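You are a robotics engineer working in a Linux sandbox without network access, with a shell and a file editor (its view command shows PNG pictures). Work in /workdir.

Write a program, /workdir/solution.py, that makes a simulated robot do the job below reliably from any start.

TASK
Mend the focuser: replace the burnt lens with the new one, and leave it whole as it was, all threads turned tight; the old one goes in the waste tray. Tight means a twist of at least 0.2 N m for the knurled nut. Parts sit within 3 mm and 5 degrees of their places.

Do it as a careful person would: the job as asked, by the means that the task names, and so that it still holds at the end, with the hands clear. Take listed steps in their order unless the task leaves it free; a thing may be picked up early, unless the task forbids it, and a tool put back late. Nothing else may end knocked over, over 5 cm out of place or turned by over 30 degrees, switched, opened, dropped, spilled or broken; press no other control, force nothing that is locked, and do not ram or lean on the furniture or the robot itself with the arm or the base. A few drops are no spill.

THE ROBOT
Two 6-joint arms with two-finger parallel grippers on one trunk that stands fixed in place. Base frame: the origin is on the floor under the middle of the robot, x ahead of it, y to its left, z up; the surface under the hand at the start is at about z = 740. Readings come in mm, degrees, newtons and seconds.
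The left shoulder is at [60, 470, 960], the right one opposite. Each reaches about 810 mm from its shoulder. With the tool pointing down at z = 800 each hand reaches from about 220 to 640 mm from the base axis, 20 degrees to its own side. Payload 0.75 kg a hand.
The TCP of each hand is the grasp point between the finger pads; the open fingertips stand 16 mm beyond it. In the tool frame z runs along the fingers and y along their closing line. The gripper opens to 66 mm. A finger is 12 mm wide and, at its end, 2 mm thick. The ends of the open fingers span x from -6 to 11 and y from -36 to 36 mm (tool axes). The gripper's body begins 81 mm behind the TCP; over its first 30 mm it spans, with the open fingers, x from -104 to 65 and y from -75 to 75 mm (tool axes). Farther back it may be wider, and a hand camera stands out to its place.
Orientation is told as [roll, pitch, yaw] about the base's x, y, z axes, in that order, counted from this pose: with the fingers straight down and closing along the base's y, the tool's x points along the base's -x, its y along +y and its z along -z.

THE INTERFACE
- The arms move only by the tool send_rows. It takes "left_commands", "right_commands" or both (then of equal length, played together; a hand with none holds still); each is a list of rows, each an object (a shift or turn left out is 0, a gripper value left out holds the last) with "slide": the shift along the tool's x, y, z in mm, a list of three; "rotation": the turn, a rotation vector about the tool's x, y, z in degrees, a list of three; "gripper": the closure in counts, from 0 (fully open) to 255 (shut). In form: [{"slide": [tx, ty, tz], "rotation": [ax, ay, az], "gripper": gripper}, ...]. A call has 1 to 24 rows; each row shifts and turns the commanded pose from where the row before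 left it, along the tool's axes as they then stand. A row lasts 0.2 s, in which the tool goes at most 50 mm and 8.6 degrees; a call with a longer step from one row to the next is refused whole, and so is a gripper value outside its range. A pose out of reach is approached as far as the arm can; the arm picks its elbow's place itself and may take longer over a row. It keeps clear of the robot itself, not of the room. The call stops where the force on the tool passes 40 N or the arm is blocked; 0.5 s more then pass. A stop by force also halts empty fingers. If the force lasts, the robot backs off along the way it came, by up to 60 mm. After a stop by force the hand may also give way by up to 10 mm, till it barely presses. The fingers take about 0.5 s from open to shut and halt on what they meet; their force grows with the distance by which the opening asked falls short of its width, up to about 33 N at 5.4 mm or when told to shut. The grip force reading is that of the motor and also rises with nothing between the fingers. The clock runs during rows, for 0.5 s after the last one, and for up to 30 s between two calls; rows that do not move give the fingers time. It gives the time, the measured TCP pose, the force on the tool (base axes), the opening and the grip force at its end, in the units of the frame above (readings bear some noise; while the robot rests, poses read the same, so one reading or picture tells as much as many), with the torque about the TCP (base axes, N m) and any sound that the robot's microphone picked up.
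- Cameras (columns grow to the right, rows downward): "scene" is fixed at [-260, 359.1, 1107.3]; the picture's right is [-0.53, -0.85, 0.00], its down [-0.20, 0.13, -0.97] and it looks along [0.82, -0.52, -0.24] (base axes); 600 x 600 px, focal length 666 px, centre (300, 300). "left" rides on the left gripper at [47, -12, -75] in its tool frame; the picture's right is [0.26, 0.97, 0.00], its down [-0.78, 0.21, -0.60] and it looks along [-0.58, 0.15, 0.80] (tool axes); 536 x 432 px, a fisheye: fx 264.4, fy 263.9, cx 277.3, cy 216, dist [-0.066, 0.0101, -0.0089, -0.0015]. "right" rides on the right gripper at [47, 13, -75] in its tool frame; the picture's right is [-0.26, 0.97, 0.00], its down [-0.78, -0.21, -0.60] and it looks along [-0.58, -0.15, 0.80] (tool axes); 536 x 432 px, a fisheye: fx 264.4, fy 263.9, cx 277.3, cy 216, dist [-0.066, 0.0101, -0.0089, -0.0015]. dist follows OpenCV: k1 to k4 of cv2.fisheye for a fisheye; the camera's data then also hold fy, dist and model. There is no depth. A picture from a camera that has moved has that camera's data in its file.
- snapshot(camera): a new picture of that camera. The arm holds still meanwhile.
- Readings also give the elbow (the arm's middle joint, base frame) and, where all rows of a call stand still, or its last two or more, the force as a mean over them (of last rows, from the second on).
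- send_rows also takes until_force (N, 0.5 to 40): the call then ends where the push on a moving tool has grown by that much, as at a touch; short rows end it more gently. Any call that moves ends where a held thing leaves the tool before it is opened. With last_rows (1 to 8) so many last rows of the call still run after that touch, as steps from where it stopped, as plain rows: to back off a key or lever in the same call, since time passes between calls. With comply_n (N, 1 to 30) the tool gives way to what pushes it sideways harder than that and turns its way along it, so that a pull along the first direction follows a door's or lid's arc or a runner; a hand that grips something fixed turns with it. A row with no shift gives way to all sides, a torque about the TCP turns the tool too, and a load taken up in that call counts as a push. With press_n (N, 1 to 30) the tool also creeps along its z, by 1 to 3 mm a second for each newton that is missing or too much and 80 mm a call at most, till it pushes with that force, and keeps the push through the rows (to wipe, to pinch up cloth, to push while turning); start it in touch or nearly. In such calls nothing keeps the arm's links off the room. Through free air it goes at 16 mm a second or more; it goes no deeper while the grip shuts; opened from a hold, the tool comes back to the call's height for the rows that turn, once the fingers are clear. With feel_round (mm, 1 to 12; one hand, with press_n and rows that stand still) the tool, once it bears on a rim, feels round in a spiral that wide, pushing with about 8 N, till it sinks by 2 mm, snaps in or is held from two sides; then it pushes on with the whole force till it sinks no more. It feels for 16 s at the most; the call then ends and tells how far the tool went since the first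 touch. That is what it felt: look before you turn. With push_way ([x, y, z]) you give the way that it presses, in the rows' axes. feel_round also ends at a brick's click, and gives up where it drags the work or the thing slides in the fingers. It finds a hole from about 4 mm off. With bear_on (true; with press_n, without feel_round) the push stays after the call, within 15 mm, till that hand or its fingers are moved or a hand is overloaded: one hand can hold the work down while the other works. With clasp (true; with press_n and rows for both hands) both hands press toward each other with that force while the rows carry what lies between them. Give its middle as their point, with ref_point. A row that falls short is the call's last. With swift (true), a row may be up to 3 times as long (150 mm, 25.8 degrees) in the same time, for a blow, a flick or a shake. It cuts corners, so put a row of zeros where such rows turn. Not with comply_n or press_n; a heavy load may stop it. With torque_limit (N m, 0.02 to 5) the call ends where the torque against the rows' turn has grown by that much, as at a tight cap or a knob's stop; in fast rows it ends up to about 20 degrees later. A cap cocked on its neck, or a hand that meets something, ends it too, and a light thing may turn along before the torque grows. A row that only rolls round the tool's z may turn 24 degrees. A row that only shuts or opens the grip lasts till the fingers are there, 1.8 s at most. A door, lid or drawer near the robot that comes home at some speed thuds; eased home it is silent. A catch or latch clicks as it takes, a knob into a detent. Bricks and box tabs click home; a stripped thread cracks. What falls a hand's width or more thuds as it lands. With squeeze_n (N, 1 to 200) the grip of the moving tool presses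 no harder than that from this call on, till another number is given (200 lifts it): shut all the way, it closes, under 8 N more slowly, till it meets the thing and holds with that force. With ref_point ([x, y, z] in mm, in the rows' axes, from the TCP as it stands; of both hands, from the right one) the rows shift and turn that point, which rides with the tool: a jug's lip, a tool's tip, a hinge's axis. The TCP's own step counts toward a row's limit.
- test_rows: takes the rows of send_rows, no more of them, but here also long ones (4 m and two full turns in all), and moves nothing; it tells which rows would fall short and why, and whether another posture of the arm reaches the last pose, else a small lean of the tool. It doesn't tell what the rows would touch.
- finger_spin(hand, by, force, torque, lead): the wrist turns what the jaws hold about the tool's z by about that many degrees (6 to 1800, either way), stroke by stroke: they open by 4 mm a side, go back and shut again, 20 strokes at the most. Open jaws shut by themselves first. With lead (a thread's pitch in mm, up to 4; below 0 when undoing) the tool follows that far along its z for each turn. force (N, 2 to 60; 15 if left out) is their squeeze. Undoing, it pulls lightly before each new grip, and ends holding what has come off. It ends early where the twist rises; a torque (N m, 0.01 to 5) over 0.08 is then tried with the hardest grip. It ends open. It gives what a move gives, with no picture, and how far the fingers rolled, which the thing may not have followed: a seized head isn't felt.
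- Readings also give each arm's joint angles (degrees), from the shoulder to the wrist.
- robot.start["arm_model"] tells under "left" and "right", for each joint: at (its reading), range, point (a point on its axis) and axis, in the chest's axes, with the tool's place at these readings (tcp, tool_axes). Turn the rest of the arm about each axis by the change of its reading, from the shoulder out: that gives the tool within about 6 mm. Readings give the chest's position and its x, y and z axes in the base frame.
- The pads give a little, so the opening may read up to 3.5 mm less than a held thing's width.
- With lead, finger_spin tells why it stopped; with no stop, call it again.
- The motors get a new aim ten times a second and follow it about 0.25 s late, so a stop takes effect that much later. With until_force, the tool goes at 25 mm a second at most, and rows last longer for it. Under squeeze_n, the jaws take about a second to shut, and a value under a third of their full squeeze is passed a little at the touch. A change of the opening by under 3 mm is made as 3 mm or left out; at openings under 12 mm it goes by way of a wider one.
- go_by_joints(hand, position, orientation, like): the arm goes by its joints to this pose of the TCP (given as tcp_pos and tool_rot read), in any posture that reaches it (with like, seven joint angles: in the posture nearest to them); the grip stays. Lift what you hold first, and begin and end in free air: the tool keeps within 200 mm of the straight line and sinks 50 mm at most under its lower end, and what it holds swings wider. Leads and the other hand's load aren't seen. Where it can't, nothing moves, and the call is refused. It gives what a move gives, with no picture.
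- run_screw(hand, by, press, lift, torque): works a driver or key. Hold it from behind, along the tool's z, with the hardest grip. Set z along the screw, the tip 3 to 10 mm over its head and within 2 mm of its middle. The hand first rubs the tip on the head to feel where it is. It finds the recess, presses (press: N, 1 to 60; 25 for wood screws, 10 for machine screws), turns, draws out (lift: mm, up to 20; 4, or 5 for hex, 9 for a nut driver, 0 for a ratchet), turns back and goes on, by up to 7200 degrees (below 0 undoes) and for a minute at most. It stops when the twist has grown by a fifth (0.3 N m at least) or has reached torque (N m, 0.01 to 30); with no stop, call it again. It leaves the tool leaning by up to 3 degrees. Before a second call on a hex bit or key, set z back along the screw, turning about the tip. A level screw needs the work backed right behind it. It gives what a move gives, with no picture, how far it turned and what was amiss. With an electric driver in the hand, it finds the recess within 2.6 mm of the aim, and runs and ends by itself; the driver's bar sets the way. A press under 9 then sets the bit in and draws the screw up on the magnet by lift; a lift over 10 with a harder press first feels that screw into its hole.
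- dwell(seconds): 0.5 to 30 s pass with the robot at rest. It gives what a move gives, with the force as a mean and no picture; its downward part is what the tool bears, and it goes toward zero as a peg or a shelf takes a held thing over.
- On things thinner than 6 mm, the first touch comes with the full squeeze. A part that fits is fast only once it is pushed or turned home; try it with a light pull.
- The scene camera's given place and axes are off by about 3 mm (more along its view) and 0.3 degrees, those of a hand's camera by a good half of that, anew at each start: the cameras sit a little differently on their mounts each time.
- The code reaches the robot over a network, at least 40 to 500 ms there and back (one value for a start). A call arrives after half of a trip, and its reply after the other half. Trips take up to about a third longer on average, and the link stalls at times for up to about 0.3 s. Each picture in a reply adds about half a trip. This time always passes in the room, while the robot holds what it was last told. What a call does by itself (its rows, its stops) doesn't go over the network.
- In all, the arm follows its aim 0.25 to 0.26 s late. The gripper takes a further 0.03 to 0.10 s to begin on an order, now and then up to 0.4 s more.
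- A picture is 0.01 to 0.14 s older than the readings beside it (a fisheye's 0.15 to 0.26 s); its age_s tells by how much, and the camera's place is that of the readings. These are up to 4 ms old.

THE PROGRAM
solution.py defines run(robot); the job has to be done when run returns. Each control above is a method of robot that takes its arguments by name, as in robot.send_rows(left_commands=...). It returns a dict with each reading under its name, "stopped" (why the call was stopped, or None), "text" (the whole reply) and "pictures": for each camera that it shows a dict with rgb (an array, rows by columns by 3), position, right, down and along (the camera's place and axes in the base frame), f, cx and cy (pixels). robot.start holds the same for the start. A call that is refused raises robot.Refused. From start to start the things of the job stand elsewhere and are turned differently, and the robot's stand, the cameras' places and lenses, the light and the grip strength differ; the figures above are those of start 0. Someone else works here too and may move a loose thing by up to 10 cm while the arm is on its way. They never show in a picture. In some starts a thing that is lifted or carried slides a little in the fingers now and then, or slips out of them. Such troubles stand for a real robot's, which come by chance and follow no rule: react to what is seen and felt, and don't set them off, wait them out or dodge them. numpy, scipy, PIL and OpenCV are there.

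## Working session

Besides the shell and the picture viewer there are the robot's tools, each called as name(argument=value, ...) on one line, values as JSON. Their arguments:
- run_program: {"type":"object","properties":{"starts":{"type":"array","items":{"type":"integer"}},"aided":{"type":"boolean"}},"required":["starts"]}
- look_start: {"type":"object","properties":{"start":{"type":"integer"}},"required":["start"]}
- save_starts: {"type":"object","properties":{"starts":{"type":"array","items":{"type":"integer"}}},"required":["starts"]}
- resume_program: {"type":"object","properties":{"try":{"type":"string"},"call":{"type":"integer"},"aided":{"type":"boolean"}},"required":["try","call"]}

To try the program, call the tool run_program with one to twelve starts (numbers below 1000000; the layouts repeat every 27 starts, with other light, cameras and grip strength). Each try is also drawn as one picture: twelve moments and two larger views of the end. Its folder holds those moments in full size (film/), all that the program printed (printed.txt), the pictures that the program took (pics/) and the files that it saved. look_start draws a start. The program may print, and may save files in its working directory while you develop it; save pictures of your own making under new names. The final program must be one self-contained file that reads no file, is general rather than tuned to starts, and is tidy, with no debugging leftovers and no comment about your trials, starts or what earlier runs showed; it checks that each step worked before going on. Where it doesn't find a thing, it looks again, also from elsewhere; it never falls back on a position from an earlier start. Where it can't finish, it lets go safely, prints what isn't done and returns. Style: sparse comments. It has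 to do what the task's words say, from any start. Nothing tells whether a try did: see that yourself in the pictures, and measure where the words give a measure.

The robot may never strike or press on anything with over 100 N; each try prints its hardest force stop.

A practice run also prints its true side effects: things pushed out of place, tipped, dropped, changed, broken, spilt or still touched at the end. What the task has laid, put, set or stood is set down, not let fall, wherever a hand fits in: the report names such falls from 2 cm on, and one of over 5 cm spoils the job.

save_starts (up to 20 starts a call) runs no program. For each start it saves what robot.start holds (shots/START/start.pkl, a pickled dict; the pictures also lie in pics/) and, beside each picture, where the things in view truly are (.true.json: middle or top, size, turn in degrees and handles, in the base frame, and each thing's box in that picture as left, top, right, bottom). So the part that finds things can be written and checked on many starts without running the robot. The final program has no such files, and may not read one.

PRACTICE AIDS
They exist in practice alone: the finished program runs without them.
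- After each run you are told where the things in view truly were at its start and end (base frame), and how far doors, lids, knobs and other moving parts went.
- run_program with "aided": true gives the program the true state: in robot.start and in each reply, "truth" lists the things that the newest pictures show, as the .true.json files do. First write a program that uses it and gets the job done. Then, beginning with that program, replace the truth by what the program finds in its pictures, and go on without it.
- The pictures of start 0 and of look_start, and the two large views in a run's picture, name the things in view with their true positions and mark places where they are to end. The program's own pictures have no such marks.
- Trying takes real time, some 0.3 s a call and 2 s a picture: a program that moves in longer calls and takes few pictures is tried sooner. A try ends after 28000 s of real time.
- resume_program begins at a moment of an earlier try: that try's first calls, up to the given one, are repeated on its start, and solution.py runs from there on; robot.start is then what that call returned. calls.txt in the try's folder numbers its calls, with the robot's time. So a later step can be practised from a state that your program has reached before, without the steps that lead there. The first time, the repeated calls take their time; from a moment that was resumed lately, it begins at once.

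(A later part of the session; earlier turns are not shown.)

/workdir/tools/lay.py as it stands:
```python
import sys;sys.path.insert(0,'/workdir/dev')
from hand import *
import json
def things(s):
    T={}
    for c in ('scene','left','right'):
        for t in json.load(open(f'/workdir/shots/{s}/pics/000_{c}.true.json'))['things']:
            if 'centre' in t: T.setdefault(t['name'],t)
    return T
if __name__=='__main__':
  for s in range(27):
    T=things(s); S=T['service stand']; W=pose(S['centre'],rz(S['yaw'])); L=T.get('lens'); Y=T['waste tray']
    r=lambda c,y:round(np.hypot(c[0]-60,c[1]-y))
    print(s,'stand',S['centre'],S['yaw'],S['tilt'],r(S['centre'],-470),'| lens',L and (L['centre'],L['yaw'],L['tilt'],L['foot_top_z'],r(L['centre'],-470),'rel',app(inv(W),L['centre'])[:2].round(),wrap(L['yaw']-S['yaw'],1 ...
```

```bash
cd /workdir; cat dev/vis.py dev/models.py dev/seek.py dev/dbg.py
```

```text
import cv2
import numpy as np
from scipy.spatial import ConvexHull
from scipy.spatial.transform import Rotation

def expm(v): return Rotation.from_rotvec(v).as_matrix()
def logm(R): return Rotation.from_matrix(R).as_rotvec()
def pose(p=(0,0,0),R=None):
    T=np.eye(4); T[:3,3]=p
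    if R is not None: T[:3,:3]=R
    return T
def inv(T): return pose(-T[:3,:3].T@T[:3,3],T[:3,:3].T)
def app(T,P): return np.asarray(P,float)@T[:3,:3].T+T[:3,3]
def rz(a): return expm([0,0,np.radians(a)])
def unit(v): return v/np.maximum(np.linalg.norm(v,axis=-1,keepdims=True),1e-9)
def ortho(R):
    u,_,v=np.linalg.svd(R); return u@v

class View:
    def __init__(s,pic):
        s.rgb=pic['rgb']; s.h,s.w=s.rgb.shape[:2]
        s.f=np.array([pic['f'],pic.get('fy',pic['f'])]); s.c=np.array([pic['cx'],pic['cy']])-0.5
        s.k=np.array(pic['dist']) if 'dist' in pic else None
        s.T=pose(pic['position'],ortho(np.array([pic['right'],pic['down'],pic['along']]).T))
        s.img=cv2.GaussianBlur(s.rgb.astype(np.float32),(0,0),0.7)
    def bend(s,t):
        q=t*t; return t*(1+q*(s.k[0]+q*(s.k[1]+q*(s.k[2]+q*s.k[3]))))
    def project(s,P):
        if s.k is None: return P[...,:2]/np.maximum(P[...,2:],1e-6)*s.f+s.c
        r=np.maximum(np.hypot(P[...,0],P[...,1]),1e-9)
        t=np.minimum(np.arctan2(r,P[...,2]),1.35)
        return P[...,:2]*(s.bend(t)/r)[...,None]*s.f+s.c
    def rays(s,uv):
        m=(np.asarray(uv,float)-s.c)/s.f
        if s.k is None: return unit(np.concatenate([m,np.ones_like(m[...,:1])],-1))
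        r=np.maximum(np.linalg.norm(m,axis=-1),1e-9)
        g=np.linspace(0,1.35,400); t=np.interp(r,s.bend(g),g)
        return np.concatenate([m*(np.sin(t)/r)[...,None],np.cos(t)[...,None]],-1)
    def inside(s,uv,m=3):
        ok=(uv[...,0]>m)&(uv[...,0]<s.w-1-m)&(uv[...,1]>m)&(uv[...,1]<s.h-1-m)
        return ok if s.k is None else ok&(np.linalg.norm(uv-s.c,axis=-1)<264-m)
    def sample(s,uv,img=None):
        uv=np.asarray(uv,np.float32); sh=uv.shape[:-1]
        uv=uv.reshape(sh[0],-1,2)
        return cv2.remap(s.img if img is None else img,uv,None,cv2.INTER_LINEAR,borderMode=cv2.BORDER_REPLICATE).reshape(sh+(-1,))

class Solid:
    """Convex solid between two rings of points; top and side have a colour each."""
    def __init__(s,lo,hi,top,side,step=3.0,weight=1.0,rims=(1,1),upright=True):
        s.top,s.side=np.array(top,float),np.array(side,float); s.weight=weight
        n=len(lo); nx=np.roll(np.arange(n),-1); mid=(lo.mean(0)+hi.mean(0))/2
        N=unit(np.cross(lo[nx]-lo+hi[nx]-hi,hi-lo+hi[nx]-lo[nx]))
        N*=np.sign(((lo-mid)*N).sum(1))[:,None]
        N=np.vstack([N,[0,0,-1],[0,0,1]])
        s.N=N; s.D=(np.vstack([lo,hi])@N.T).max(0)
        s.mid=mid; s.rad=np.linalg.norm(np.vstack([lo,hi])-mid,axis=1).max()
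        E=[]
        for i in range(n):
            if rims[0]: E.append((lo[i],lo[nx[i]],i,n,True))
            if rims[1]: E.append((hi[i],hi[nx[i]],i,n+1,True))
            if upright: E.append((lo[i],hi[i],i,i-1 if i else n-1,False))
        P,T,F,S,L=[],[],[],[],[]
        for a,b,fa,fb,rim in E:
            l=np.linalg.norm(b-a); k=max(1,int(round(l/step)))
            for u in (np.arange(k)+.5)/k:
                P.append(a+(b-a)*u);T.append((b-a)/max(l,1e-9));F.append((fa,fb));S.append(rim);L.append(l/k)
        s.P,s.Tn,s.F,s.rim,s.len=np.array(P).reshape(-1,3),np.array(T).reshape(-1,3),np.array(F,int).reshape(-1,2),np.array(S,bool),np.array(L)
    def edges(s,eye):
        front=(s.N@eye-s.D>0)[s.F]
        return np.flatnonzero((front[:,0]!=front[:,1])|(front[:,0]&front[:,1]&s.rim))
    def hit(s,eye,d):
        t=np.full(len(d),np.inf); face=np.zeros(len(d),int)
        m=s.mid-eye; along=d@m
        i=np.flatnonzero((m@m-along**2<s.rad**2)&(along>-s.rad))
        if len(i):
            den=d[i]@s.N.T; den[np.abs(den)<1e-9]=1e-9
            q=(s.D-s.N@eye)/den
            qin=np.where(den<0,q,-np.inf); f=qin.argmax(1); tin=qin.max(1)
            ok=(tin<np.where(den>0,q,np.inf).min(1))&(tin>0)
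            t[i[ok]]=tin[ok]; face[i[ok]]=f[ok]
        return t,face

def ring(xy,z): return np.c_[xy,np.full(len(xy),float(z))]
def circle(r,x=0,y=0,n=24):
    a=(np.arange(n)+.5)*2*np.pi/n; r=r/np.cos(np.pi/n)
    return np.c_[x+r*np.cos(a),y+r*np.sin(a)]
def prism(xy,z0,z1,top,side,**kw): return Solid(ring(xy,z0),ring(xy,z1),top,side,**kw)
def box(hx,hy): return np.array([[hx,hy],[-hx,hy],[-hx,-hy],[hx,-hy]],float)
def outline(r,fx,fy):
    c=np.array([46.,0]); v=np.array([fx,fy])-c
    a=np.arctan2(v[1],v[0])-np.arccos(r/np.linalg.norm(v))
    t=np.linspace(-a,a,11)
    half=np.vstack([[fx,-fy],c+r*1.005*np.c_[np.cos(t),np.sin(t)],[fx,fy]])
    return np.vstack([half,-half])

TABLE=np.array([178.,182,188])
def cast(scene,d):
    """scene: (solids, pose in the camera) pairs. Gives depth, colour and owner along each ray."""
    depth=np.full(len(d),np.inf); col=np.tile(TABLE,(len(d),1)); who=np.full(len(d),-1)
    for k,(solids,T) in enumerate(scene):
        eye=inv(T)[:3,3]; dl=d@T[:3,:3]
        for so in solids:
            t,f=so.hit(eye,dl); m=t<depth
            if m.any():
                depth[m]=t[m]; who[m]=k
                col[m]=np.where((f[m]==len(so.N)-1)[:,None],so.top,so.side)
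    return depth,col,who

def edge_points(view,solids,T,others=(),blind=(),gap=2.0,contrast=28):
    eye=inv(T)[:3,3]
    idx=[so.edges(eye) for so in solids]
    P=np.vstack([so.P[i] for so,i in zip(solids,idx)]); Tn=np.vstack([so.Tn[i] for so,i in zip(solids,idx)])
    W=np.concatenate([so.weight*so.len[i] for so,i in zip(solids,idx)])
    ids=np.concatenate([np.c_[np.full(len(i),k),i] for k,i in enumerate(idx)])
    Pc=app(T,P); uv=view.project(Pc); t=(view.project(app(T,P+.1*Tn))-uv)/.1
    W=np.minimum(W*np.linalg.norm(t,axis=1)/4,2); n=unit(t)[:,::-1]*[1,-1]
    r=np.linalg.norm(Pc,axis=1); scene=[(solids,T)]+list(others)
    k=np.flatnonzero(view.inside(uv,6)&(W>0.02))
    k=k[cast(scene,Pc[k]/r[k,None])[0]>r[k]-1.0]
    side=[view.rays(uv[k]+sg*gap*n[k]) for sg in (-1,1)]
    a,b=[cast(scene,d)[1] for d in side]
    ok=np.linalg.norm(b-a,axis=1)>contrast
    if blind:
        for sg in (-1,1):
            ok&=cast(blind,view.rays(uv[k]+sg*3*n[k]))[2]<0
    k=k[ok]
    return dict(P=P[k],uv=uv[k],n=n[k],w=W[k],a=a[ok],b=b[ok],ids=ids[k])

def find_edges(view,e,reach):
    s=np.arange(-reach-1.5,reach+1.51,.5)
    prof=view.sample(e['uv'][:,None]+s[None,:,None]*e['n'][:,None])
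    dc=e['b']-e['a']; g=np.einsum('nsc,nc->ns',prof[:,4:]-prof[:,:-4],unit(dc)); s=s[2:-2]
    peak=(g[:,1:-1]>=g[:,:-2])&(g[:,1:-1]>g[:,2:])
    cap=.45*np.linalg.norm(dc,axis=1)[:,None]
    sc=np.where(peak,np.minimum(g[:,1:-1],cap)*np.exp(-.5*(s[1:-1]/reach)**2)+.05*g[:,1:-1],-1)
    i=sc.argmax(1)+1; r=np.arange(len(i)); g0,g1,g2=g[r,i-1],g[r,i],g[r,i+1]
    off=s[i]+.25*(g0-g2)/np.minimum(g0-2*g1+g2,-1e-6)
    good=(sc.max(1)>0)&(g1>np.maximum(7,.2*cap[:,0]))
    return np.where(good,off,0),good*np.clip(g1/35,0,1)

def nudge(T,x): return T@pose(x[:3],expm(x[3:6]))
def fit(view,solids,T,others=(),blind=(),prior=None,reaches=(8,5,3,2.5,2.5)):
    """Edge fit of a pose in the camera. prior: (pose, six sigmas in the object's axes)."""
    for reach in reaches:
        e=edge_points(view,solids,T,others,blind)
        if len(e['P'])<8: return T,0.,None
        off,q=find_edges(view,e,reach)
        target=(e['uv']*e['n']).sum(1)+off
        pol=np.clip((e['b']-e['a']).sum(1)/150,-1,1); bias=0.
        res=lambda T:(view.project(app(T,e['P']))*e['n']).sum(1)-target
        for it in range(4):
            r0=res(T); J=np.array([(res(nudge(T,np.eye(6)[j]*1e-3))-r0)/1e-3 for j in range(6)]+[pol]).T
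            r=r0+bias*pol
            c=max(.5,reach/(2+it*1.5)); w=e['w']*q/(1+(r/c)**2)**2
            H=(J.T*w)@J; b=(J.T*w)@r
            H[6,6]+=1/.3**2; b[6]+=bias/.3**2
            D=inv(prior[0])@T if prior else np.eye(4); sg=np.array(prior[1] if prior else [100]*3+[1]*3,float)
            H[:6,:6]+=np.diag(1/sg**2); b[:6]+=np.r_[D[:3,3],logm(D[:3,:3])]/sg**2
            x=-np.linalg.solve(H,b); T=nudge(T,x); bias+=x[6]
    r=res(T)+bias*pol
    e.update(r=r,q=q,target=target,pol=pol,bias=bias,cov=np.linalg.inv(H)[:6,:6],wr=w)
    return T,float((e['w']*(q>0)*(np.abs(r)<1)).sum()/e['w'].sum()),e

def shift_search(view,solids,T,others=(),blind=(),span=40,top=1):
    """Turns the line of sight so that the model's edges meet those of the picture."""
    e=edge_points(view,solids,T,others,blind)
    if len(e['P'])<8: return [T]
    k=slice(None,None,max(1,len(e['P'])//250))
    img=cv2.GaussianBlur(view.img,(0,0),1.5)
    g=np.arange(-span,span+1,2.); S=np.stack(np.meshgrid(g,g),-1).reshape(-1,2)
    uv=e['uv'][k][:,None]+S; n=e['n'][k][:,None]*2.5; dc=(e['b']-e['a'])[k]
    d=np.einsum('nsc,nc->ns',view.sample(uv+n,img)-view.sample(uv-n,img),unit(dc))
    sc=(np.clip(d/(.5*np.linalg.norm(dc,axis=1)[:,None]),-.5,1)*e['w'][k][:,None]).sum(0)
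    c=e['uv'].mean(0); out=[]
    for _ in range(top):
        best=S[sc.argmax()]; sc[np.linalg.norm(S-best,axis=1)<8]=-np.inf
        out.append(pose(R=expm(np.cross(view.rays(c),view.rays(c+best))))@T)
    return out

def draw(view,es,scale=2,crop=None):
    im=cv2.resize(view.rgb[:,:,::-1],None,fx=scale,fy=scale,interpolation=cv2.INTER_CUBIC)
    im=(255*(im/255.)**.8).astype(np.uint8)
    for e in es:
        if e is None: continue
        for i,uv in enumerate(e['uv']):
            good='r' in e and e['q'][i]>0 and abs(e['r'][i])<1
            cv2.circle(im,tuple(int(round(((v+.5)*scale-.5)*16)) for v in uv),16,(0,200,0) if good else (255,0,255),-1,cv2.LINE_AA,4)
    if crop: im=im[int(crop[1]*scale):int(crop[3]*scale),int(crop[0]*scale):int(crop[2]*scale)]
    return im
from vis import *
MR=ortho(np.array([[-.256,-.7757,-.5769],[.9667,-.2055,-.1526],[0,-.5968,.8024]]))
def mount(s):
    if s=='right': return pose([47.2,12.6,-76],MR)
    return pose([47.2,-12.6,-76],np.diag([1,-1,1])@MR@np.diag([-1,1,1]))
DARK=(50,50,50)
def fingers(w):
    out=[]
    for sg in (-1,1):
        f=lambda q:np.array([[x,sg*(w/2+y)] for x,y in q])
        tip=ring(f([(7.75,0),(-1.76,0),(-1.76,3),(7.75,3)]),15.85)
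        mid=ring(f([(15.34,3.5),(-14.5,3.5),(-14.5,17.4),(15.34,17.4)]),-20)
        out.append(Solid(mid,tip,DARK,DARK))
        out.append(Solid(ring(f([(28,7.5),(-33,7.5),(-33,30),(28,30)]),-72),mid,DARK,DARK))
        out.append(prism(f([(28,6),(10,6),(10,28),(28,28)]),-72,-33,DARK,DARK))
    return out
def finger_edges(w):
    A0,A,B,C,D=np.array([[7.75,0,15.85],[7.75,3,15.85],[-1.76,0,15.85],[-21.63,5.46,-40],[15.34,17.37,-20]])
    P,T=[],[]
    for sg in (-1,1):
        for a,b,us in ((A0,B,np.linspace(.2,.8,8)),(B,C,np.linspace(.04,.9,20)),(D,A,np.linspace(.35,.94,14))):
            P.append((a+(b-a)*us[:,None]+[0,w/2,0])*[1,sg,1]); T.append(np.tile((b-a)*[sg,1,sg],(len(us),1)))
    return np.vstack(P),unit(np.vstack(T))
def fit_mount(view,side,w,M):
    P,T=finger_edges(w); M0=mount(side)
    for reach in (14,8,4,3):
        uv=view.project(app(inv(M),P)); n=unit(view.project(app(inv(M),P+.1*T))-uv)[:,::-1]*[-1,1]
        off,q=find_edges(view,dict(uv=uv,n=n,a=np.full((len(P),3),40.),b=np.full((len(P),3),170.)),reach)
        target=(uv*n).sum(1)+off
        res=lambda d:(view.project(app(inv(M),P-d))*n).sum(1)-target
        for it in range(4):
            r=res(np.zeros(3)); J=np.array([(res(d*.01)-r)/.01 for d in np.eye(3)]).T
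            wt=q/(1+(r/(reach/(2+2*it)))**2)**2
            M=pose(-np.linalg.solve((J.T*wt)@J+np.eye(3)*.05,(J.T*wt)@r+.05*(M[:3,3]-M0[:3,3])))@M
    return M,float(np.mean((q>0)&(np.abs(res(np.zeros(3)))<.6)))

COL=dict(base=((100,103,115),(70,73,85)),ped=((200,200,205),(150,150,155)),blue=((70,120,210),(90,115,180)),green=((40,150,90),(40,95,65)),burnt=((65,65,78),(40,40,48)),lens=((65,65,78),(40,40,48)),red=((200,50,45),(125,40,40)),white=((238,236,238),(165,167,175)),gold=((235,195,105),(190,160,85)),copper=((220,130,80),(220,135,90)),tray=((225,125,55),(200,100,40)),steel=((235,235,235),(200,200,200)))
def disc(r,x,y,z,col,n=12,**kw): return prism(circle(r,x,y,n),z-.05,z+.02,col,col,rims=(0,1),upright=False,**kw)
OUT=outline(13,20,24.1)
def nut_model(x=0,z=0,hole=True):
    S=[prism(circle(12.3,x),z+5,z+14,*COL['gold'],rims=(1,1))]
    if hole: S.append(disc(3.9,x,0,z+14,(90,75,50)))
    return S
GLASS=dict(green=(70,70,20),burnt=(125,85,45),lens=(215,175,60),red=(170,200,215))
def plate_model(kind,z=0,weight=1,details=True):
    th=18 if kind=='green' else 12
    S=[prism(OUT,z,z+th,*COL[kind],weight=weight)]
    if not details: return S
    if kind=='lens': S+=[disc(4.4,x,0,z+th+4,(15,15,18),weight=weight) for x in (-46,46)]
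    if kind=='white': S.append(Solid(ring(circle(11.3),z+12),ring(circle(3.4),z+31),*COL['copper'],weight=weight*.5))
    else: S.append(disc(15.6,0,0,z+th+4,GLASS[kind],24,weight=weight*.3))
    return S
SEAT=dict(blue=18,green=34,burnt=56,lens=56,red=72,white=88)
POST=113.5
def stand_model(stack,nuts):
    S=[prism(box(85,60),0,13,*COL['base'],step=5,weight=.15)]
    for x in (-1,1):
        for y in (-1,1): S.append(prism(circle(3.8,x*72.1,y*47.1,12),13,14.3,*COL['steel'],upright=False,weight=3))
    for kind in stack: S+=plate_model(kind,SEAT[kind],kind==stack[-1],kind==stack[-1])
    for x in (-1,1):
        if x in nuts: S+=nut_model(46*x,100+nuts[x],False)
        else: S.append(prism(circle(3.9,46*x,0,12),SEAT[stack[-1]]+12,POST,*COL['steel'],weight=0))
    return S

def hull_points(side,w):
    P=[(x,sg*(w/2+y),z) for z,xs,ys in ((15.8,(-2,8),(0,3)),(0,(-8,11),(1,9)),(-20,(-15,16),(3,18)),(-40,(-27,0,28),(5,25)),(-68,(-20,20),(7,27))) for x in xs for y in ys for sg in (-1,1)]
    P+=[(x,y,-68) for x in (-19,0,19) for y in np.linspace(-76,76,11)]
    P+=[(x,y*(1 if side=='right' else -1),z) for x,z in ((35,-76),(52,-64),(66,-74)) for y in (2,23)]
    P+=[(x,y,z) for x,z in ((-35,-82),(-65,-108),(-97,-96),(-106,-116)) for y in (-23,0,23)]
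    return np.array(P,float)
def block(T,hx,hy,r,top): return inv(T),np.array([hx,hy]),r,top
def clearance(P,blocks):
    least=np.inf
    for C,half,r,top in blocks:
        Q=app(C,P); d=np.abs(Q[:,:2])-half
        side=np.linalg.norm(np.maximum(d,0),axis=1)+np.minimum(d.max(1),0)-r
        least=min(least,np.maximum(side,Q[:,2]-top).min())
    return least
def stack_blocks(W): return [block(W,46,0,13,114),block(W,18,0,25,104),block(W,0,0,11,119)]
def part_blocks(name,W):
    if 'nut' in name: return [block(W,0,0,13,14)]
    return [block(W,46,0,13,16),block(W,18,0,25,16),block(W,0,0,11,31 if name=='white' else 16)]
def part_model(name): return nut_model() if 'nut' in name else plate_model(name)
def tray_model(): return [prism(box(95,60),0,30,*COL['tray'],step=5)]
def tray_blocks(W): return [block(W@pose([x,y,0]),hx,hy,3,30) for x,y,hx,hy in ((92,0,0,57),(-92,0,0,57),(0,57,92,0),(0,-57,92,0))]
from hand import *
from itertools import product
OPPONENT=np.array([[.33,1.,.5],[.33,-1,.5],[.33,0,-1]])
CELL=5.
CELLS=np.stack(np.meshgrid(np.arange(150,820,CELL),np.arange(-680,560,CELL),indexing='ij'),-1)

def locate(v,solids,W,sig,span=0,others=(),top=1,hidden=(),name=''):
    """Fits a thing in a view, beginning at the pose W. Gives its pose and the share of its edges found."""
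    C=inv(v.T); T0=C@W; others=[(S,C@P) for S,P in others]; blind=v.blind+[(S,C@P) for S,P in hidden]
    starts=shift_search(v,solids,T0,others,blind,span,top) if span else [T0]
    if span: starts=[pose(T[:3,3],T0[:3,:3]) if sig[3]<.03 else T for T in starts]
    T,score,e=max((fit(v,solids,T,others,blind,(T0,sig),(10,6,4,3,2.5) if span>15 else (6,4,3,2.5)) for T in starts),key=lambda r:r[1])
    log_fit(v,name,v.T@T,score,e); W1=v.T@T; note('    see',name,round(score,2),W1[:3,3],round(yaw_of(W1),1),'tilt',np.degrees(W1[:2,2]),'moved',W1[:3,3]-W[:3,3])  #dbg
    return v.T@T,score

class Sight:
    """A view in opponent colours, balanced on the table, with what hides the table left out."""
    def __init__(s,v,hidden=()):
        s.v=v; s.C=inv(v.T)
        uv=np.stack(np.meshgrid(np.arange(1.5,v.w,4),np.arange(1.5,v.h,4)),-1)
        d=v.rays(uv.reshape(-1,2)); size=uv.shape[:2]
        hit=cast(v.blind+[(S,s.C@P) for S,P in hidden],d)[2]>=0
        clear=cv2.erode((v.inside(uv,0)&~hit.reshape(size)).astype(np.uint8),np.ones((3,3)))
        d=d@v.T[:3,:3].T; P=v.T[:3,3]+d*((TOP-v.T[2,3])/np.minimum(d[:,2],-.01))[:,None]
        colours=v.sample(uv).reshape(-1,3)
        table=(clear.ravel()>0)&(P[:,0]>230)&(P[:,0]<650)&(np.abs(P[:,1])<450)&(np.ptp(colours,axis=1)<.25*colours.max(1))
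        s.gain=TABLE/np.median(colours[table],axis=0) if table.sum()>100 else np.ones(3)
        img=(cv2.GaussianBlur(v.img,(0,0),1.2)*s.gain)@OPPONENT
        s.img=np.dstack([img,cv2.resize(clear,(v.w,v.h),interpolation=cv2.INTER_NEAREST)]).astype(np.float32)
    def at(s,P):
        uv=s.v.project(app(s.C,P)); I=s.v.sample(uv,s.img); I[...,3]*=s.v.inside(uv)
        return I
    def bare(s,P):
        """Which of the points are in sight, and which of those look like the table."""
        I=s.at(P); off=I[...,:3]-TABLE@OPPONENT; seen=I[...,3]>.9
        return seen,seen&(np.hypot(off[...,1],off[...,2])<11)&(off[...,0]>-62)&(off[...,0]<36)
    def pattern(s,solids,W,n=26):
        """Points on a thing and on the table round it, with the colours they should have."""
        P=app(W,np.vstack([so.P for so in solids])); eye=s.v.T[:3,3]; mid=(P.min(0)+P.max(0))/2
        ahead=unit(mid-eye); a=unit(np.cross(ahead,W[:3,0]+.01)); b=np.cross(ahead,a)
        Q=(P-eye)@np.array([a,b]).T/((P-eye)@ahead)[:,None]; pad=.14*np.ptp(Q,axis=0).max()
        g=np.meshgrid(*np.linspace(Q.min(0)-pad,Q.max(0)+pad,n).T)
        d=unit(ahead+g[0][...,None]*a+g[1][...,None]*b).reshape(-1,3)
        depth,col,who=cast([(solids,pose(-eye)@W)],d)
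        keep=cv2.dilate((who>=0).reshape(n,n).astype(np.uint8),np.ones((5,5))).ravel()>0
        depth=np.where(who<0,(TOP-eye[2])/np.minimum(d[:,2],-.05),depth)
        return (eye+d*depth[:,None])[keep],(col@OPPONENT)[keep]
    def likeness(s,solids,W,shifts=np.zeros((1,3))):
        """Correlation of a thing's colours with the picture, and the share of it in sight."""
        P,col=s.pattern(solids,W); I=s.at(P+shifts[:,None]); w=I[...,3:]; n=w.sum(1,keepdims=True)+1e-6
        a=I[...,:3]-(I[...,:3]*w).sum(1,keepdims=True)/n; b=col-(col*w).sum(1,keepdims=True)/n
        aa,ab,bb=[(w*x*y).sum((1,2)) for x,y in ((a,a),(a,b),(b,b))]
        return ab/np.sqrt((np.maximum(aa,.25*bb)+1)*(bb+1)),n.ravel()/len(P)
    def search(s,solids,places,turns=range(0,180,15),lie=np.eye(4),core=None,least=.55,count=3):
        """The likeliest poses of a thing that lies on the table at one of the places."""
        places=ring(places,TOP); found=[]
        if core is not None:
            seen,bare=s.bare((places+[0,0,core])[:,None]); places=places[(seen&~bare).ravel()]
        tiles=np.floor(places[:,:2]/90)@[1,100]
        for tile in np.unique(tiles):
            P=places[tiles==tile]; mid=P.mean(0)
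            for turn in turns:
                like,share=s.likeness(solids,pose(mid,rz(turn))@lie,P-mid); like=like*np.minimum(share/least,1); i=like.argmax()
                found.append((like[i],pose(P[i],rz(turn))@lie))
        best=[]
        for like,W in sorted(found,key=lambda f:-f[0]):
            if len(best)<count and all(gap(W,B)>25 or abs(wrap(yaw_of(W)-yaw_of(B),180))>25 for _,B in best): best.append((like,W))
        return best
def gap(A,B): return np.linalg.norm(A[:2,3]-B[:2,3])
def area(x0,x1,y0,y1,step=6): return np.array(list(product(np.arange(x0,x1,step),np.arange(y0,y1,step))),float)
import pickle,numpy as np,os,time
np.set_printoptions(precision=2,suppress=True,linewidth=200)
LOG=[]; LAST={}
def extra(d):
    return [l for l in d['text'].split('\n') if not l.startswith(('left_','right_','chest','clock','stops so')) and 'allow' not in l]
def log_rows(h,d,rows,kw):
    LOG.append(('rows',h.side,{k:v for k,v in d.items() if k!='pictures'},kw,rows)); LAST['d']=d
    if extra(d): note('   !',[e[:110] for e in extra(d)])
def log_look(h,v,pic,tag):
    v.n=len([l for l in LOG if l[0]=='look']); v.tag=tag
    LOG.append(('look',h.side,tag,pic,dict(raw=h.raw,dp=h.dp,dR=h.dR,mount=h.mount,width=h.width,n=v.n,truth=LAST.get('d',{}).get('truth'))))
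def log_fit(v,name,W,score,e):
    LOG.append(('fit',getattr(v,'n',-1),name,W,score,e))
def ncalls(): return LAST.get('base',0)+len([l for l in LOG if l[0] in('rows','look','call')])
def truth(name): return [(t['centre'],t['yaw'],t['tilt']) for t in LAST.get('d',{}).get('truth',[]) if name in t['name'] and 'centre' in t]
def save(job,name):
    hs=[job.right,job.left]; r=job.robot; job.robot=None
    for h in hs: h.robot=None
    pickle.dump((job,ncalls()),open('ck_'+name+'.pkl','wb')); print('SAVED',name,'call',ncalls(),'clock',LAST.get('d',{}).get('clock'))
    job.robot=r
    for h in hs: h.robot=r
def load(run,name,robot):
    job,LAST['base']=pickle.load(open('/workdir/runs/%s/ck_%s.pkl'%(run,name),'rb'))
    job.robot=job.right.robot=job.left.robot=robot
    return job
def dump(): pickle.dump(LOG,open('log.pkl','wb'))
VERBOSE=True
NOTES=open('notes.txt','w') if os.path.basename(os.getcwd())!='workdir' else None
def note(*a,quiet=False):
    a=('%d/%d'%(ncalls(),len([l for l in LOG if l[0]=='look'])),)+a
    if NOTES: print(*a,file=NOTES,flush=True)
    else: print(*a)
```

```bash
cd /workdir; cat tmp/common.py; cat tmp/off.py; cat tools/n.sh; python3 tools/lay.py
```

```text
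from job import *
def tr(name): return [t for t in LAST['d']['truth'] if t['name']==name and 'centre' in t]
def rel():
    S,L=tr('service stand'),tr('lens')
    if not S or not L: return 'S %s L %s'%(S and S[0]['centre'],L and L[0]['centre'])
    S,L=S[0],L[0]; W=pose(S['centre'],rz(S['yaw']))
    return 'S %d,%d y%d z%d t%d L %s y%d top%d t%d'%(*S['centre'][:2],S['yaw'],S['centre'][2]-797,S['tilt'],app(inv(W),L['centre'])[:2].round().astype(int),wrap(L['yaw']-S['yaw'],180),L['foot_top_z'][1]-740,L['tilt'])
def I(v): return np.round(v).astype(int)
def begin(robot):
    j=Job(robot); h=j.right
    T={t['name']:t for t in robot.start['truth'] if 'centre' in t}
    P=lambda n:pose(T[n]['centre'][:2]+[740],rz(T[n]['yaw']))
    j.stand=P('service stand'); j.tray=P('waste tray'); c=np.array(T['service stand']['centre'])
    j.park(j.left); j.calibrate()
    j.off=(app(j.stand,[0,0,57])-c)*[1,1,0]
    print('begin',rel())
    return j,h
def lens_truth(j):
    L=tr('lens')[0]; c=np.array(tr('service stand')[0]['centre']); u=rz(L['yaw'])[:,0]; u=u*np.sign(u@(np.array(L['centre'])-c))
    return pose(np.array(L['centre'])+j.off-[0,0,8],expm(np.cross([0,0,1],unit((c-L['centre'])*[1,1,0]))*np.radians(L['tilt']))@rz(heading(u)))
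ARM=np.array([(x,y,z) for x in (-35,35) for y in (-35,35) for z in (-110,-150,-190)],float)
def apart(a,A,wa,b,B,wb):
    P,Q=app(A,np.vstack([hull_points(a.side,wa),ARM])),app(B,np.vstack([hull_points(b.side,wb),ARM]))
    return np.linalg.norm(P[:,None]-Q,axis=2).min()
def left_grip(j,W):
    h=j.left; opts=[]
    for lean,tip,c in product(range(-50,51,10),range(-20,21,10),(1,-1)):
        g=pinch([4*np.sign(lean)*c,0,SEAT['white']+3+abs(lean)/20],90-90*c,lean,tip); G=W@g
        q=h.posture(G)
        if q is None or h.posture(raised(G,45)) is None: continue
        opts.append((abs(lean)+abs(tip)*2.5+abs(q[5])*.1,(lean,tip,c),g))
    return min(opts,key=lambda o:o[0]) if opts else None
def left_hold(j):
    _,o,g=left_grip(j,j.stand); j.hold_stand(j.left,g); print('left',o,j.left.width,rel())
def shift(j,goal):
    h=j.right; j.hold_stand(h,j.holds_for(h,goal)[1]); held=inv(h.pose)@j.stand
    ok=h.haul(goal@inv(on_table(j.stand))@h.pose); h.relax(); h.relax(); j.stand=h.pose@held; h.grip(66); h.move(raised(h.pose,50),step=10,still=2)
    j.see_stand(h.look(),20,(10,10,2,.02,.02,.1)); print('haul',ok,rel())
GOALS={0:(310,-210,-70),21:(385,-185,-70),5:(470,-70,-65),17:(420,-130,-45),15:(330,-210,-75),1:(310,-215,-60),3:(440,-100,-25)}
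START={(530,-252):0,(525,-254):1,(493,-136):3,(545,-122):5,(465,-44):9,(496,-287):15,(427,-105):16,(517,-183):17,(535,-231):21,(408,-119):25}
def layout(robot):
    c=[t for t in robot.start['truth'] if t['name']=='service stand'][0]['centre']
    return START[min(START,key=lambda k:np.hypot(k[0]-c[0],k[1]-c[1]))]
def see_lens(j,h,W,sig=8):
    hid=[([prism(box(87,62),0,18,DARK,DARK)],j.stand)]
    return locate(h.look(),plate_model('lens'),W,[sig,sig,3,.1,.1,.1],sig*2,name='lens',hidden=hid)[0]
def go(j,h,T,high=TOP+170):
    here=h.pose
    if here[2,3]<high-5: h.move(j.within(h,raised(here,high-here[2,3])),still=0)
    h.move(j.within(h,raised(T,max(0,high-T[2,3]))),step=40,still=0); h.move(T,still=2)
def tab_grip(j,h,W,x=38):
    def grasp(W,c,lean,tip):
        p=app(W,[x,0,2]); p[2]=max(p[2]-2,TOP+1.5)
        return pinch(p,yaw_of(W)+90-90*c,lean*c,tip)
    def cost(o):
        G=grasp(W,*o); room=clearance(app(G,hull_points('right',48)),stack_blocks(j.stand)); q=h.posture(G,3)
        if q is None or h.posture(raised(G,45)) is None: return 1e3,0,0
        far=apart(h,G,48,j.left,j.left.pose,48)
        return abs(o[1])*.3+abs(o[2])+max(0,30-room)*2+max(0,70-far)*2+abs(q[5])*.05,room,far
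    o=min(product((1,-1),range(-40,41,10),(0,-8,8)),key=cost); print('grasp',o,I(cost(o)))
    h.grip(48); go(j,h,raised(grasp(W,*o),45)); W=see_lens(j,h,W)
    h.move(raised(grasp(W,*o),20),step=8,still=2); W=see_lens(j,h,W,4)
    G=grasp(W,*o); h.settle(raised(G,18),1,4,1); m=h.lower(G); print('met',m,h.error(G)[0],'grip',h.grip(0),rel())
    return W
def setup(robot):
    j,h=begin(robot); n=layout(robot)
    if n in GOALS: shift(j,pose([*GOALS[n][:2],TOP],rz(GOALS[n][2])))
    left_hold(j)
    return j,h,j.left
def stand_truth():
    S=tr('service stand')[0]; c=np.array(S['centre']); pts=[(57,c)]
    for name,z in (('collimator',26),('spacer block',45),('burnt lens',64),('cover glass',80),('nozzle plate',103.5)):
        pts+=[(z,np.array(t['centre'])) for t in tr(name)]
    N=[np.array(t['centre']) for t in tr('knurled nut')]
    if len(N)==2: pts+=[(107,(N[0]+N[1])/2)]*2
    A=np.array([[1,z] for z,_ in pts]); o,zax=np.linalg.lstsq(A,np.array([p for _,p in pts]),rcond=None)[0]
    zax[2]=np.sqrt(1-zax[0]**2-zax[1]**2); o[2]=c[2]-57*zax[2]
    return pose(o,expm(np.cross([0,0,1],zax))@rz(S['yaw']))
def rel():
    if not tr('service stand') or not tr('lens'): return '?'
    S=stand_truth(); L=tr('lens')[0]; p=app(inv(S),L['centre'])-[0,0,8]; t=-np.degrees(S[2,:2])
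    return 'S%d,%d y%d z%d t%s L%s y%d top%d t%d'%(*S[:2,3].round(),yaw_of(S),round(S[2,3]-740),str(I(-t)).replace('  ',' '),str(I(p)).replace('  ',' '),wrap(L['yaw']-yaw_of(S),180),L['foot_top_z'][1]-740,L['tilt'])
def poke(j,h,p,way=None,width=0,room=10):
    best=None
    for yaw,lean,tip in product(range(0,360,15) if way is None else (way,way+180),(0,-10,10,-20,20,-30,30),(0,-10,10,-20,20)):
        G=pinch(p,yaw,lean,tip); cost=abs(lean)+abs(tip)*1.2
        if best and cost>=best[0]: continue
        if clearance(app(G,hull_points(h.side,width)),stack_blocks(j.stand))<room or apart(h,G,width,j.left,j.left.pose,48)<60: continue
        q=h.posture(G,3)
        if q is None or h.posture(raised(G,40)) is None: continue
        cost+=abs(q[5])*.05
        if not best or cost<best[0]: best=cost,G,(yaw,lean,tip)
    return best
def push(h,F,gain=.35,most=4,**kw):
    """One step toward pushing on the world with F."""
    e=np.array(F,float)+h.force; e=np.where(np.isnan(e),0,e)*gain; e*=min(1,most/max(np.linalg.norm(e),1e-6))
    q=h.ik(pose(e)@h.command,h.q)
    return h.play([q],**kw)
def peak(d): 
    import re
    return 'STOP'+''.join(re.findall(r'limit at (\d+)',d['stopped'])) if d['stopped'] else ''
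def boss_grip(j,h,W):
    def grasp(W,t,a,b):
        return pose(app(W,[46,0,12]),rz(yaw_of(W)+90+t)@DOWN@expm(np.radians([a,0,0]))@expm(np.radians([0,b,0])))@pose([-3,0,-TIP])
    def cost(o):
        G=grasp(W,*o); room=clearance(app(G,hull_points('right',32)),stack_blocks(j.stand))
        out=G[:3,1]*np.sign(G[:3,1]@W[:3,0])
        c=abs(wrap(o[0],180))*.6+abs(o[1])*.8+abs(o[2])*.5+max(0,12-room)*3+(50 if out[2]>-.1 else 0)+max(0,60-apart(h,G,32,j.left,j.left.pose,48))
        if c>80: return 1e3,room
        q=h.posture(G,2); ok=q is not None and h.posture(raised(G,45)) is not None
        return c+(abs(q[5])*.02 if ok else 1e3),room
    o=min(product([a+b for a in (0,180) for b in (-40,-20,0,20,40)],(-16,-8,8,16),(-30,-20,-10,0,10,20,30)),key=cost); print('grasp',o,I(cost(o)))
    G=grasp(W,*o); h.grip(32); go(j,h,raised(G,45)); W=see_lens(j,h,W)
    h.move(raised(grasp(W,*o),14),step=8,still=2); W=see_lens(j,h,W,4)
    G=grasp(W,*o); h.settle(raised(G,10),side=1,up=4,turn=1)
    m=h.lower(raised(G,-14),2,2.5); print('met',m,h.error(G)[0],'grip',h.grip(0),rel())
    return W
def dwell(j,t):
    d=j.robot.dwell(seconds=t); LAST['d']=d; j.right.read(d); j.left.read(d)
def nut_hold(j,h,x):
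    N=j.nut_pose(x,0); opts=[]
    for lean,turn in product((0,10,20,30,40),range(-90,91,15)):
        G=pinch(app(N,[0,0,6.5]),j.ahead(h,N)+turn,lean,pad=0)
        if h.posture(G,3) is not None and h.posture(raised(G,50),1) is not None: opts.append((lean+abs(turn)*.1+.2*abs(wrap(tool_yaw(G)-yaw_of(j.stand),180)),lean,turn,G))
    _,lean,turn,G=min(opts,key=lambda o:o[0]); g=inv(j.stand)@G
    h.grip(40); j.visit_stand(h,pose([0,0,40])@g); h.move(raised(j.stand@g,10),step=12,still=2); j.see_stand(h.look())
    h.move(j.stand@g,step=6); h.settle(j.stand@g,.8,1.5,.8); print('nut',lean,turn,h.grip(0),rel())
def hoist(h,dz,most=31,step=3):
    z0=h.pose[2,3]
    for i in range(40):
        if (h.pose[2,3]-z0-dz)*np.sign(dz)>0 or -h.force[2]*np.sign(dz)>most: break
        d=h.play([h.ik(raised(h.command,step*np.sign(dz)),h.q)])
        if d['stopped']: print(peak(d)); break
    print('hoist',round(h.pose[2,3]-z0,1),I(h.force),h.width,rel())
def lens_side(j):
    return np.sign(app(inv(j.stand),tr('lens')[0]['centre'])[0])
def shove(j,h,x,y,way,F=24,n=36,z=4,far=30):
    """Shut fingers beside the lens at (x,y) of its frame push along `way` (stand frame)."""
    W=lens_truth(j); S=stand_truth(); d=rz(way+yaw_of(S))[:,0]; p=app(W,[x,y,0]); p[2]=TOP+z
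    b=poke(j,h,p-d*9,room=8)
    if b is None: print('no pose'); return
    G=b[1]; h.grip(0); go(j,h,raised(G,35)); W2=see_lens(j,h,W); p=app(W2,[x,y,0]); p[2]=TOP+z
    G=pose(p-d*9-app(G,[3,0,TIP]))@G; h.settle(raised(G,22),1,3,1); met=h.lower(G); print('shove',x,y,way,b[2],'met',met,I(h.error(G)[0]),rel())
    stops=''; side=np.cross([0,0,1],d)
    for i in range(n):
        f=-h.force@d; e=h.error(G)[0]
        step=d*np.clip((F-f)*.35,-4,4)+side*np.clip(.5*(e@side),-2,2)+[0,0,np.clip(.5*e[2],-1.5,1.5)*(h.force[2]<12 or e[2]>0)]
        r=h.play([h.ik(pose(step)@h.command,h.q)]); stops+=peak(r)
        if i%9==8 or -e@d>far+9: print(' ',round(-e@d),round(f),I(h.force),I(j.left.read(LAST['d']) and j.left.force),stops,rel()); stops=''
        if -e@d>far+9: break
    h.relax(); h.move(pose(-d*4+[0,0,45])@h.pose,step=8,free=False); print('after',rel())
def tap(j,h,x=46,y=0,F=8):
    W=lens_truth(j); p=app(W,[x,y,16]); b=poke(j,h,p,room=8)
    if b is None: print('no pose'); return
    G=b[1]; h.grip(0); go(j,h,raised(G,35)); W2=see_lens(j,h,W); p=app(W2,[x,y,16])
    G=pose(p-app(G,[3,0,TIP]))@G; h.settle(raised(G,10),1,3,1); met=h.lower(raised(G,-12),2,2.5); print('tap',b[2],met,I(h.error(G)[0]),I(h.force),peak(LAST['d']),rel())
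    h.move(raised(h.pose,45),step=12,free=False); print('after',rel())
def wait(j,h,n,t=30):
    for i in range(n):
        dwell(j,t); print(' ',i,I(h.force),rel())
        L=app(inv(stand_truth()),tr('lens')[0]['centre'])
        if L[2]>13 or L[2]<-1: break
def bear(j,h,x=46,y=0,F=10,n=50,every=7,z=16):
    W=lens_truth(j); j.stand=stand_truth(); p=app(W,[x,y,z]); b=poke(j,h,p,room=10)
    if b is None: print('no pose'); return
    G=b[1]; h.grip(0); go(j,h,raised(G,35)); W2=see_lens(j,h,W); p=app(W2,[x,y,z])
    G=pose(p-app(G,[3,0,TIP]))@G; h.settle(raised(G,10),1,3,1); met=h.lower(raised(G,-12),2,2.5); print('bear',b[2],met,I(h.error(G)[0]),peak(LAST['d']),rel())
    stops=[]; t0=LAST['d']['clock']; free=False
    for i in range(n):
        e=h.error(G)[0]
        r=h.play([h.ik(pose(np.r_[np.clip(.4*e[:2],-1.5,1.5),np.clip((h.force[2]-F)*.3,-2.5,2.5)])@h.command,h.q)],still=8)
        if r['stopped']: stops.append(peak(r)[4:])
        L=app(inv(stand_truth()),tr('lens')[0]['centre']); free=L[2]>14 or L[2]<-3
        if i%every==every-1 or free or e[2]>12: print(' ',round(r['clock']-t0),I(e),I(h.force),len(stops),max(stops,default=''),rel()); stops=[]
        if free or e[2]>12: break
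    h.relax(); h.move(raised(h.pose,45),step=12,free=False); print('after',rel()); return free
def load(h,F):
    """Presses down with F (lifts if negative)."""
    for i in range(10):
        e=F-h.force[2]
        if abs(e)<2.5: break
        r=h.play([h.ik(raised(h.command,-np.clip(e*.3,-3,3)),h.q)],still=2)
        if r['stopped']: print(peak(r))
def short():
    S=stand_truth(); L=tr('lens')[0]; p=app(inv(S),L['centre'])-[0,0,8]
    return '%d,%d,%d y%d'%(*p.round(),wrap(L['yaw']-yaw_of(S),180)),p[2]>6 or p[2]<-9
def draw_away(j,h,far=55,lift=9):
    S=stand_truth(); d=unit((S[:3,3]-tr('lens')[0]['centre'])*[1,1,0]); L0=np.array(tr('lens')[0]['centre'])
    for k in range(2):
        ok=h.haul(pose(d*far/2)@h.pose,lift=lift); print('draw',ok,I(h.force),h.width,'lens moved',I(tr('lens')[0]['centre']-L0),rel())
    h.relax(); h.relax(); h.grip(66); h.move(raised(h.pose,45),step=10,still=2); print('end',rel())
def hold(j,h):
    j.stand=stand_truth(); j.hold_stand(h,j.holds_for(h,j.stand)[1]); h.relax()
import sys;sys.path[:0]=['/workdir/dev','/workdir/tmp']
from job import *
import json
class R: pass
def offline(n):
    r=R(); r.start=pickle.load(open('/workdir/shots/%d/start.pkl'%n,'rb')); j=Job(r)
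    T={t['name']:t for t in json.load(open('/workdir/shots/%d/pics/000_scene.true.json'%n))['things'] if 'centre' in t}
    P=lambda n:pose(T[n]['centre'][:2]+[740],rz(T[n]['yaw']))
    j.stand=P('service stand'); j.tray=P('waste tray'); return j,P('lens') if 'lens' in T else None
#!/bin/bash
# usage: n.sh run [indent]  notes up to an indent level
for d in /workdir/runs/$1*; do echo "== $d"; grep -vE "^[0-9/]+ {${2:-3},}[a-z]" $d/notes.txt | cut -c1-${3:-190}; done
0 stand [530.0, -252.0, 805.0] -89.0 5 518 | lens ([492.0, -330.0, 752.0], -43.0, 10, [740.0, 764.0], 454, 'rel', array([ 77., -39.]), 46.0) | tray [397.0, 6.0] 107.0 583 573
1 stand [525.0, -254.0, 807.0] -55.0 8 513 | lens ([585.0, -302.0, 748.0], -68.0, 0, [740.0, 756.0], 551, 'rel', array([74., 22.]), -13.0) | tray [410.0, -64.0] -178.0 536 638
2 stand [457.0, -66.0, 797.0] -54.0 0 566 | lens ([644.0, -437.0, 748.0], -85.0, 0, [740.0, 756.0], 585, 'rel', array([410., -67.]), -31.0) | tray [560.0, 180.0] -90.0 820 578
3 stand [493.0, -136.0, 804.0] -16.0 8 547 | lens ([515.0, -236.0, 748.0], -59.0, 0, [740.0, 756.0], 512, 'rel', array([ 49., -90.]), -43.0) | tray [572.0, 118.0] -39.0 780 621
4 stand [468.0, -157.0, 797.0] -120.0 0 514 | lens ([438.0, -326.0, 748.0], -88.0, 0, [740.0, 756.0], 404, 'rel', array([161.,  59.]), 32.0) | tray [510.0, 180.0] -90.0 791 535
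5 stand [545.0, -122.0, 801.0] -77.0 3 597 | lens ([519.0, -185.0, 756.0], -114.0, 8, [739.0, 772.0], 540, 'rel', array([ 56., -40.]), -37.0) | tray [560.0, 330.0] -90.0 943 519
6 stand [529.0, -147.0, 797.0] -133.0 0 569 | lens ([514.0, -348.0, 748.0], -88.0, 0, [740.0, 756.0], 470, 'rel', array([157., 126.]), 45.0) | tray [510.0, 180.0] -90.0 791 535
7 stand [484.0, -212.0, 797.0] -39.0 0 496 | lens ([623.0, -283.0, 748.0], -72.0, 0, [740.0, 756.0], 593, 'rel', array([153.,  32.]), -33.0) | tray [510.0, 180.0] -90.0 791 535
8 stand [465.0, 53.0, 797.0] -66.0 0 661 | lens ([649.0, -141.0, 748.0], -68.0, 0, [740.0, 756.0], 675, 'rel', array([252.,  89.]), -2.0) | tray [510.0, 280.0] -90.0 875 488
9 stand [465.0, -44.0, 797.0] -138.0 0 588 | lens ([383.0, -102.0, 751.0], -96.0, 5, [739.0, 763.0], 490, 'rel', array([100., -12.]), 42.0) | tray [501.0, 202.0] -20.0 804 516
10 stand [486.0, -269.0, 797.0] -153.0 0 471 | lens ([376.0, -443.0, 748.0], 44.0, 0, [740.0, 756.0], 317, 'rel', array([177., 105.]), 17.0) | tray [510.0, 130.0] -90.0 750 564
11 stand [496.0, -114.0, 797.0] -27.0 0 563 | lens ([686.0, -358.0, 748.0], -69.0, 0, [740.0, 756.0], 636, 'rel', array([ 280., -131.]), -42.0) | tray [560.0, 180.0] -90.0 820 578
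12 stand [377.0, -162.0, 797.0] -27.0 0 442 | lens ([597.0, -252.0, 748.0], -70.0, 0, [740.0, 756.0], 580, 'rel', array([237.,  20.]), -43.0) | tray [564.0, 84.0] 154.0 749 635
13 stand [505.0, -114.0, 797.0] -111.0 0 570 | lens ([391.0, -155.0, 748.0], -79.0, 0, [740.0, 756.0], 457, 'rel', array([ 79., -92.]), 32.0) | tray [455.0, 162.0] -80.0 745 501
14 stand [490.0, -66.0, 797.0] -96.0 0 590 | lens ([536.0, -308.0, 748.0], -106.0, 0, [740.0, 756.0], 503, 'rel', array([236.,  71.]), -10.0) | tray [610.0, 230.0] -90.0 890 600
15 stand [496.0, -287.0, 797.0] -86.0 0 473 | lens ([566.0, -350.0, 751.0], -75.0, 6, [739.0, 764.0], 520, 'rel', array([68., 65.]), 11.0) | tray [569.0, 13.0] -95.0 702 684
16 stand [427.0, -105.0, 797.0] -12.0 0 518 | lens ([522.0, -95.0, 749.0], -58.0, 3, [739.0, 759.0], 595, 'rel', array([91., 30.]), -46.0) | tray [521.0, 115.0] 125.0 745 582
17 stand [517.0, -183.0, 797.0] -23.0 0 540 | lens ([607.0, -190.0, 750.0], -68.0, 5, [739.0, 761.0], 614, 'rel', array([86., 29.]), -45.0) | tray [510.0, 180.0] -90.0 791 535
18 stand [413.0, 18.0, 797.0] -45.0 0 602 | lens ([606.0, -375.0, 748.0], -87.0, 0, [740.0, 756.0], 554, 'rel', array([ 414., -141.]), -42.0) | tray [510.0, 280.0] -90.0 875 488
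19 stand [461.0, -69.0, 797.0] -69.0 0 567 | lens ([673.0, -340.0, 748.0], -69.0, 0, [740.0, 756.0], 627, 'rel', array([329., 101.]), 0.0) | tray [510.0, 180.0] -90.0 791 535
20 stand [403.0, -197.0, 797.0] -30.0 0 438 | lens ([606.0, -332.0, 748.0], -74.0, 0, [740.0, 756.0], 563, 'rel', array([243., -15.]), -44.0) | tray [510.0, 180.0] -90.0 791 535
21 stand [535.0, -231.0, 800.0] -74.0 3 532 | lens ([495.0, -298.0, 754.0], -104.0, 6, [740.0, 769.0], 468, 'rel', array([ 53., -57.]), -30.0) | tray [505.0, -17.0] 167.0 635 660
22 stand [450.0, -100.0, 797.0] -90.0 0 538 | lens ([512.0, -298.0, 748.0], -62.0, 0, [740.0, 756.0], 484, 'rel', array([198.,  62.]), 28.0) | tray [510.0, 280.0] -90.0 875 488
23 stand [463.0, -232.0, 797.0] -74.0 0 468 | lens ([584.0, -411.0, 748.0], -86.0, 0, [740.0, 756.0], 527, 'rel', array([205.,  67.]), -12.0) | tray [510.0, 180.0] -90.0 791 535
24 stand [350.0, 11.0, 797.0] -41.0 0 562 | lens ([624.0, -334.0, 748.0], -70.0, 0, [740.0, 756.0], 580, 'rel', array([433., -81.]), -29.0) | tray [510.0, 230.0] -90.0 832 510
25 stand [408.0, -119.0, 799.0] -63.0 3 494 | lens ([470.0, -163.0, 753.0], -74.0, 6, [739.0, 767.0], 512, 'rel', array([67., 35.]), -11.0) | tray [458.0, 160.0] -59.0 745 504
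26 stand [373.0, -84.0, 797.0] -15.0 0 497 | lens ([499.0, -144.0, 748.0], -56.0, 0, [740.0, 756.0], 547, 'rel', array([137., -25.]), -41.0) | tray [492.0, 181.0] 40.0 781 520
```

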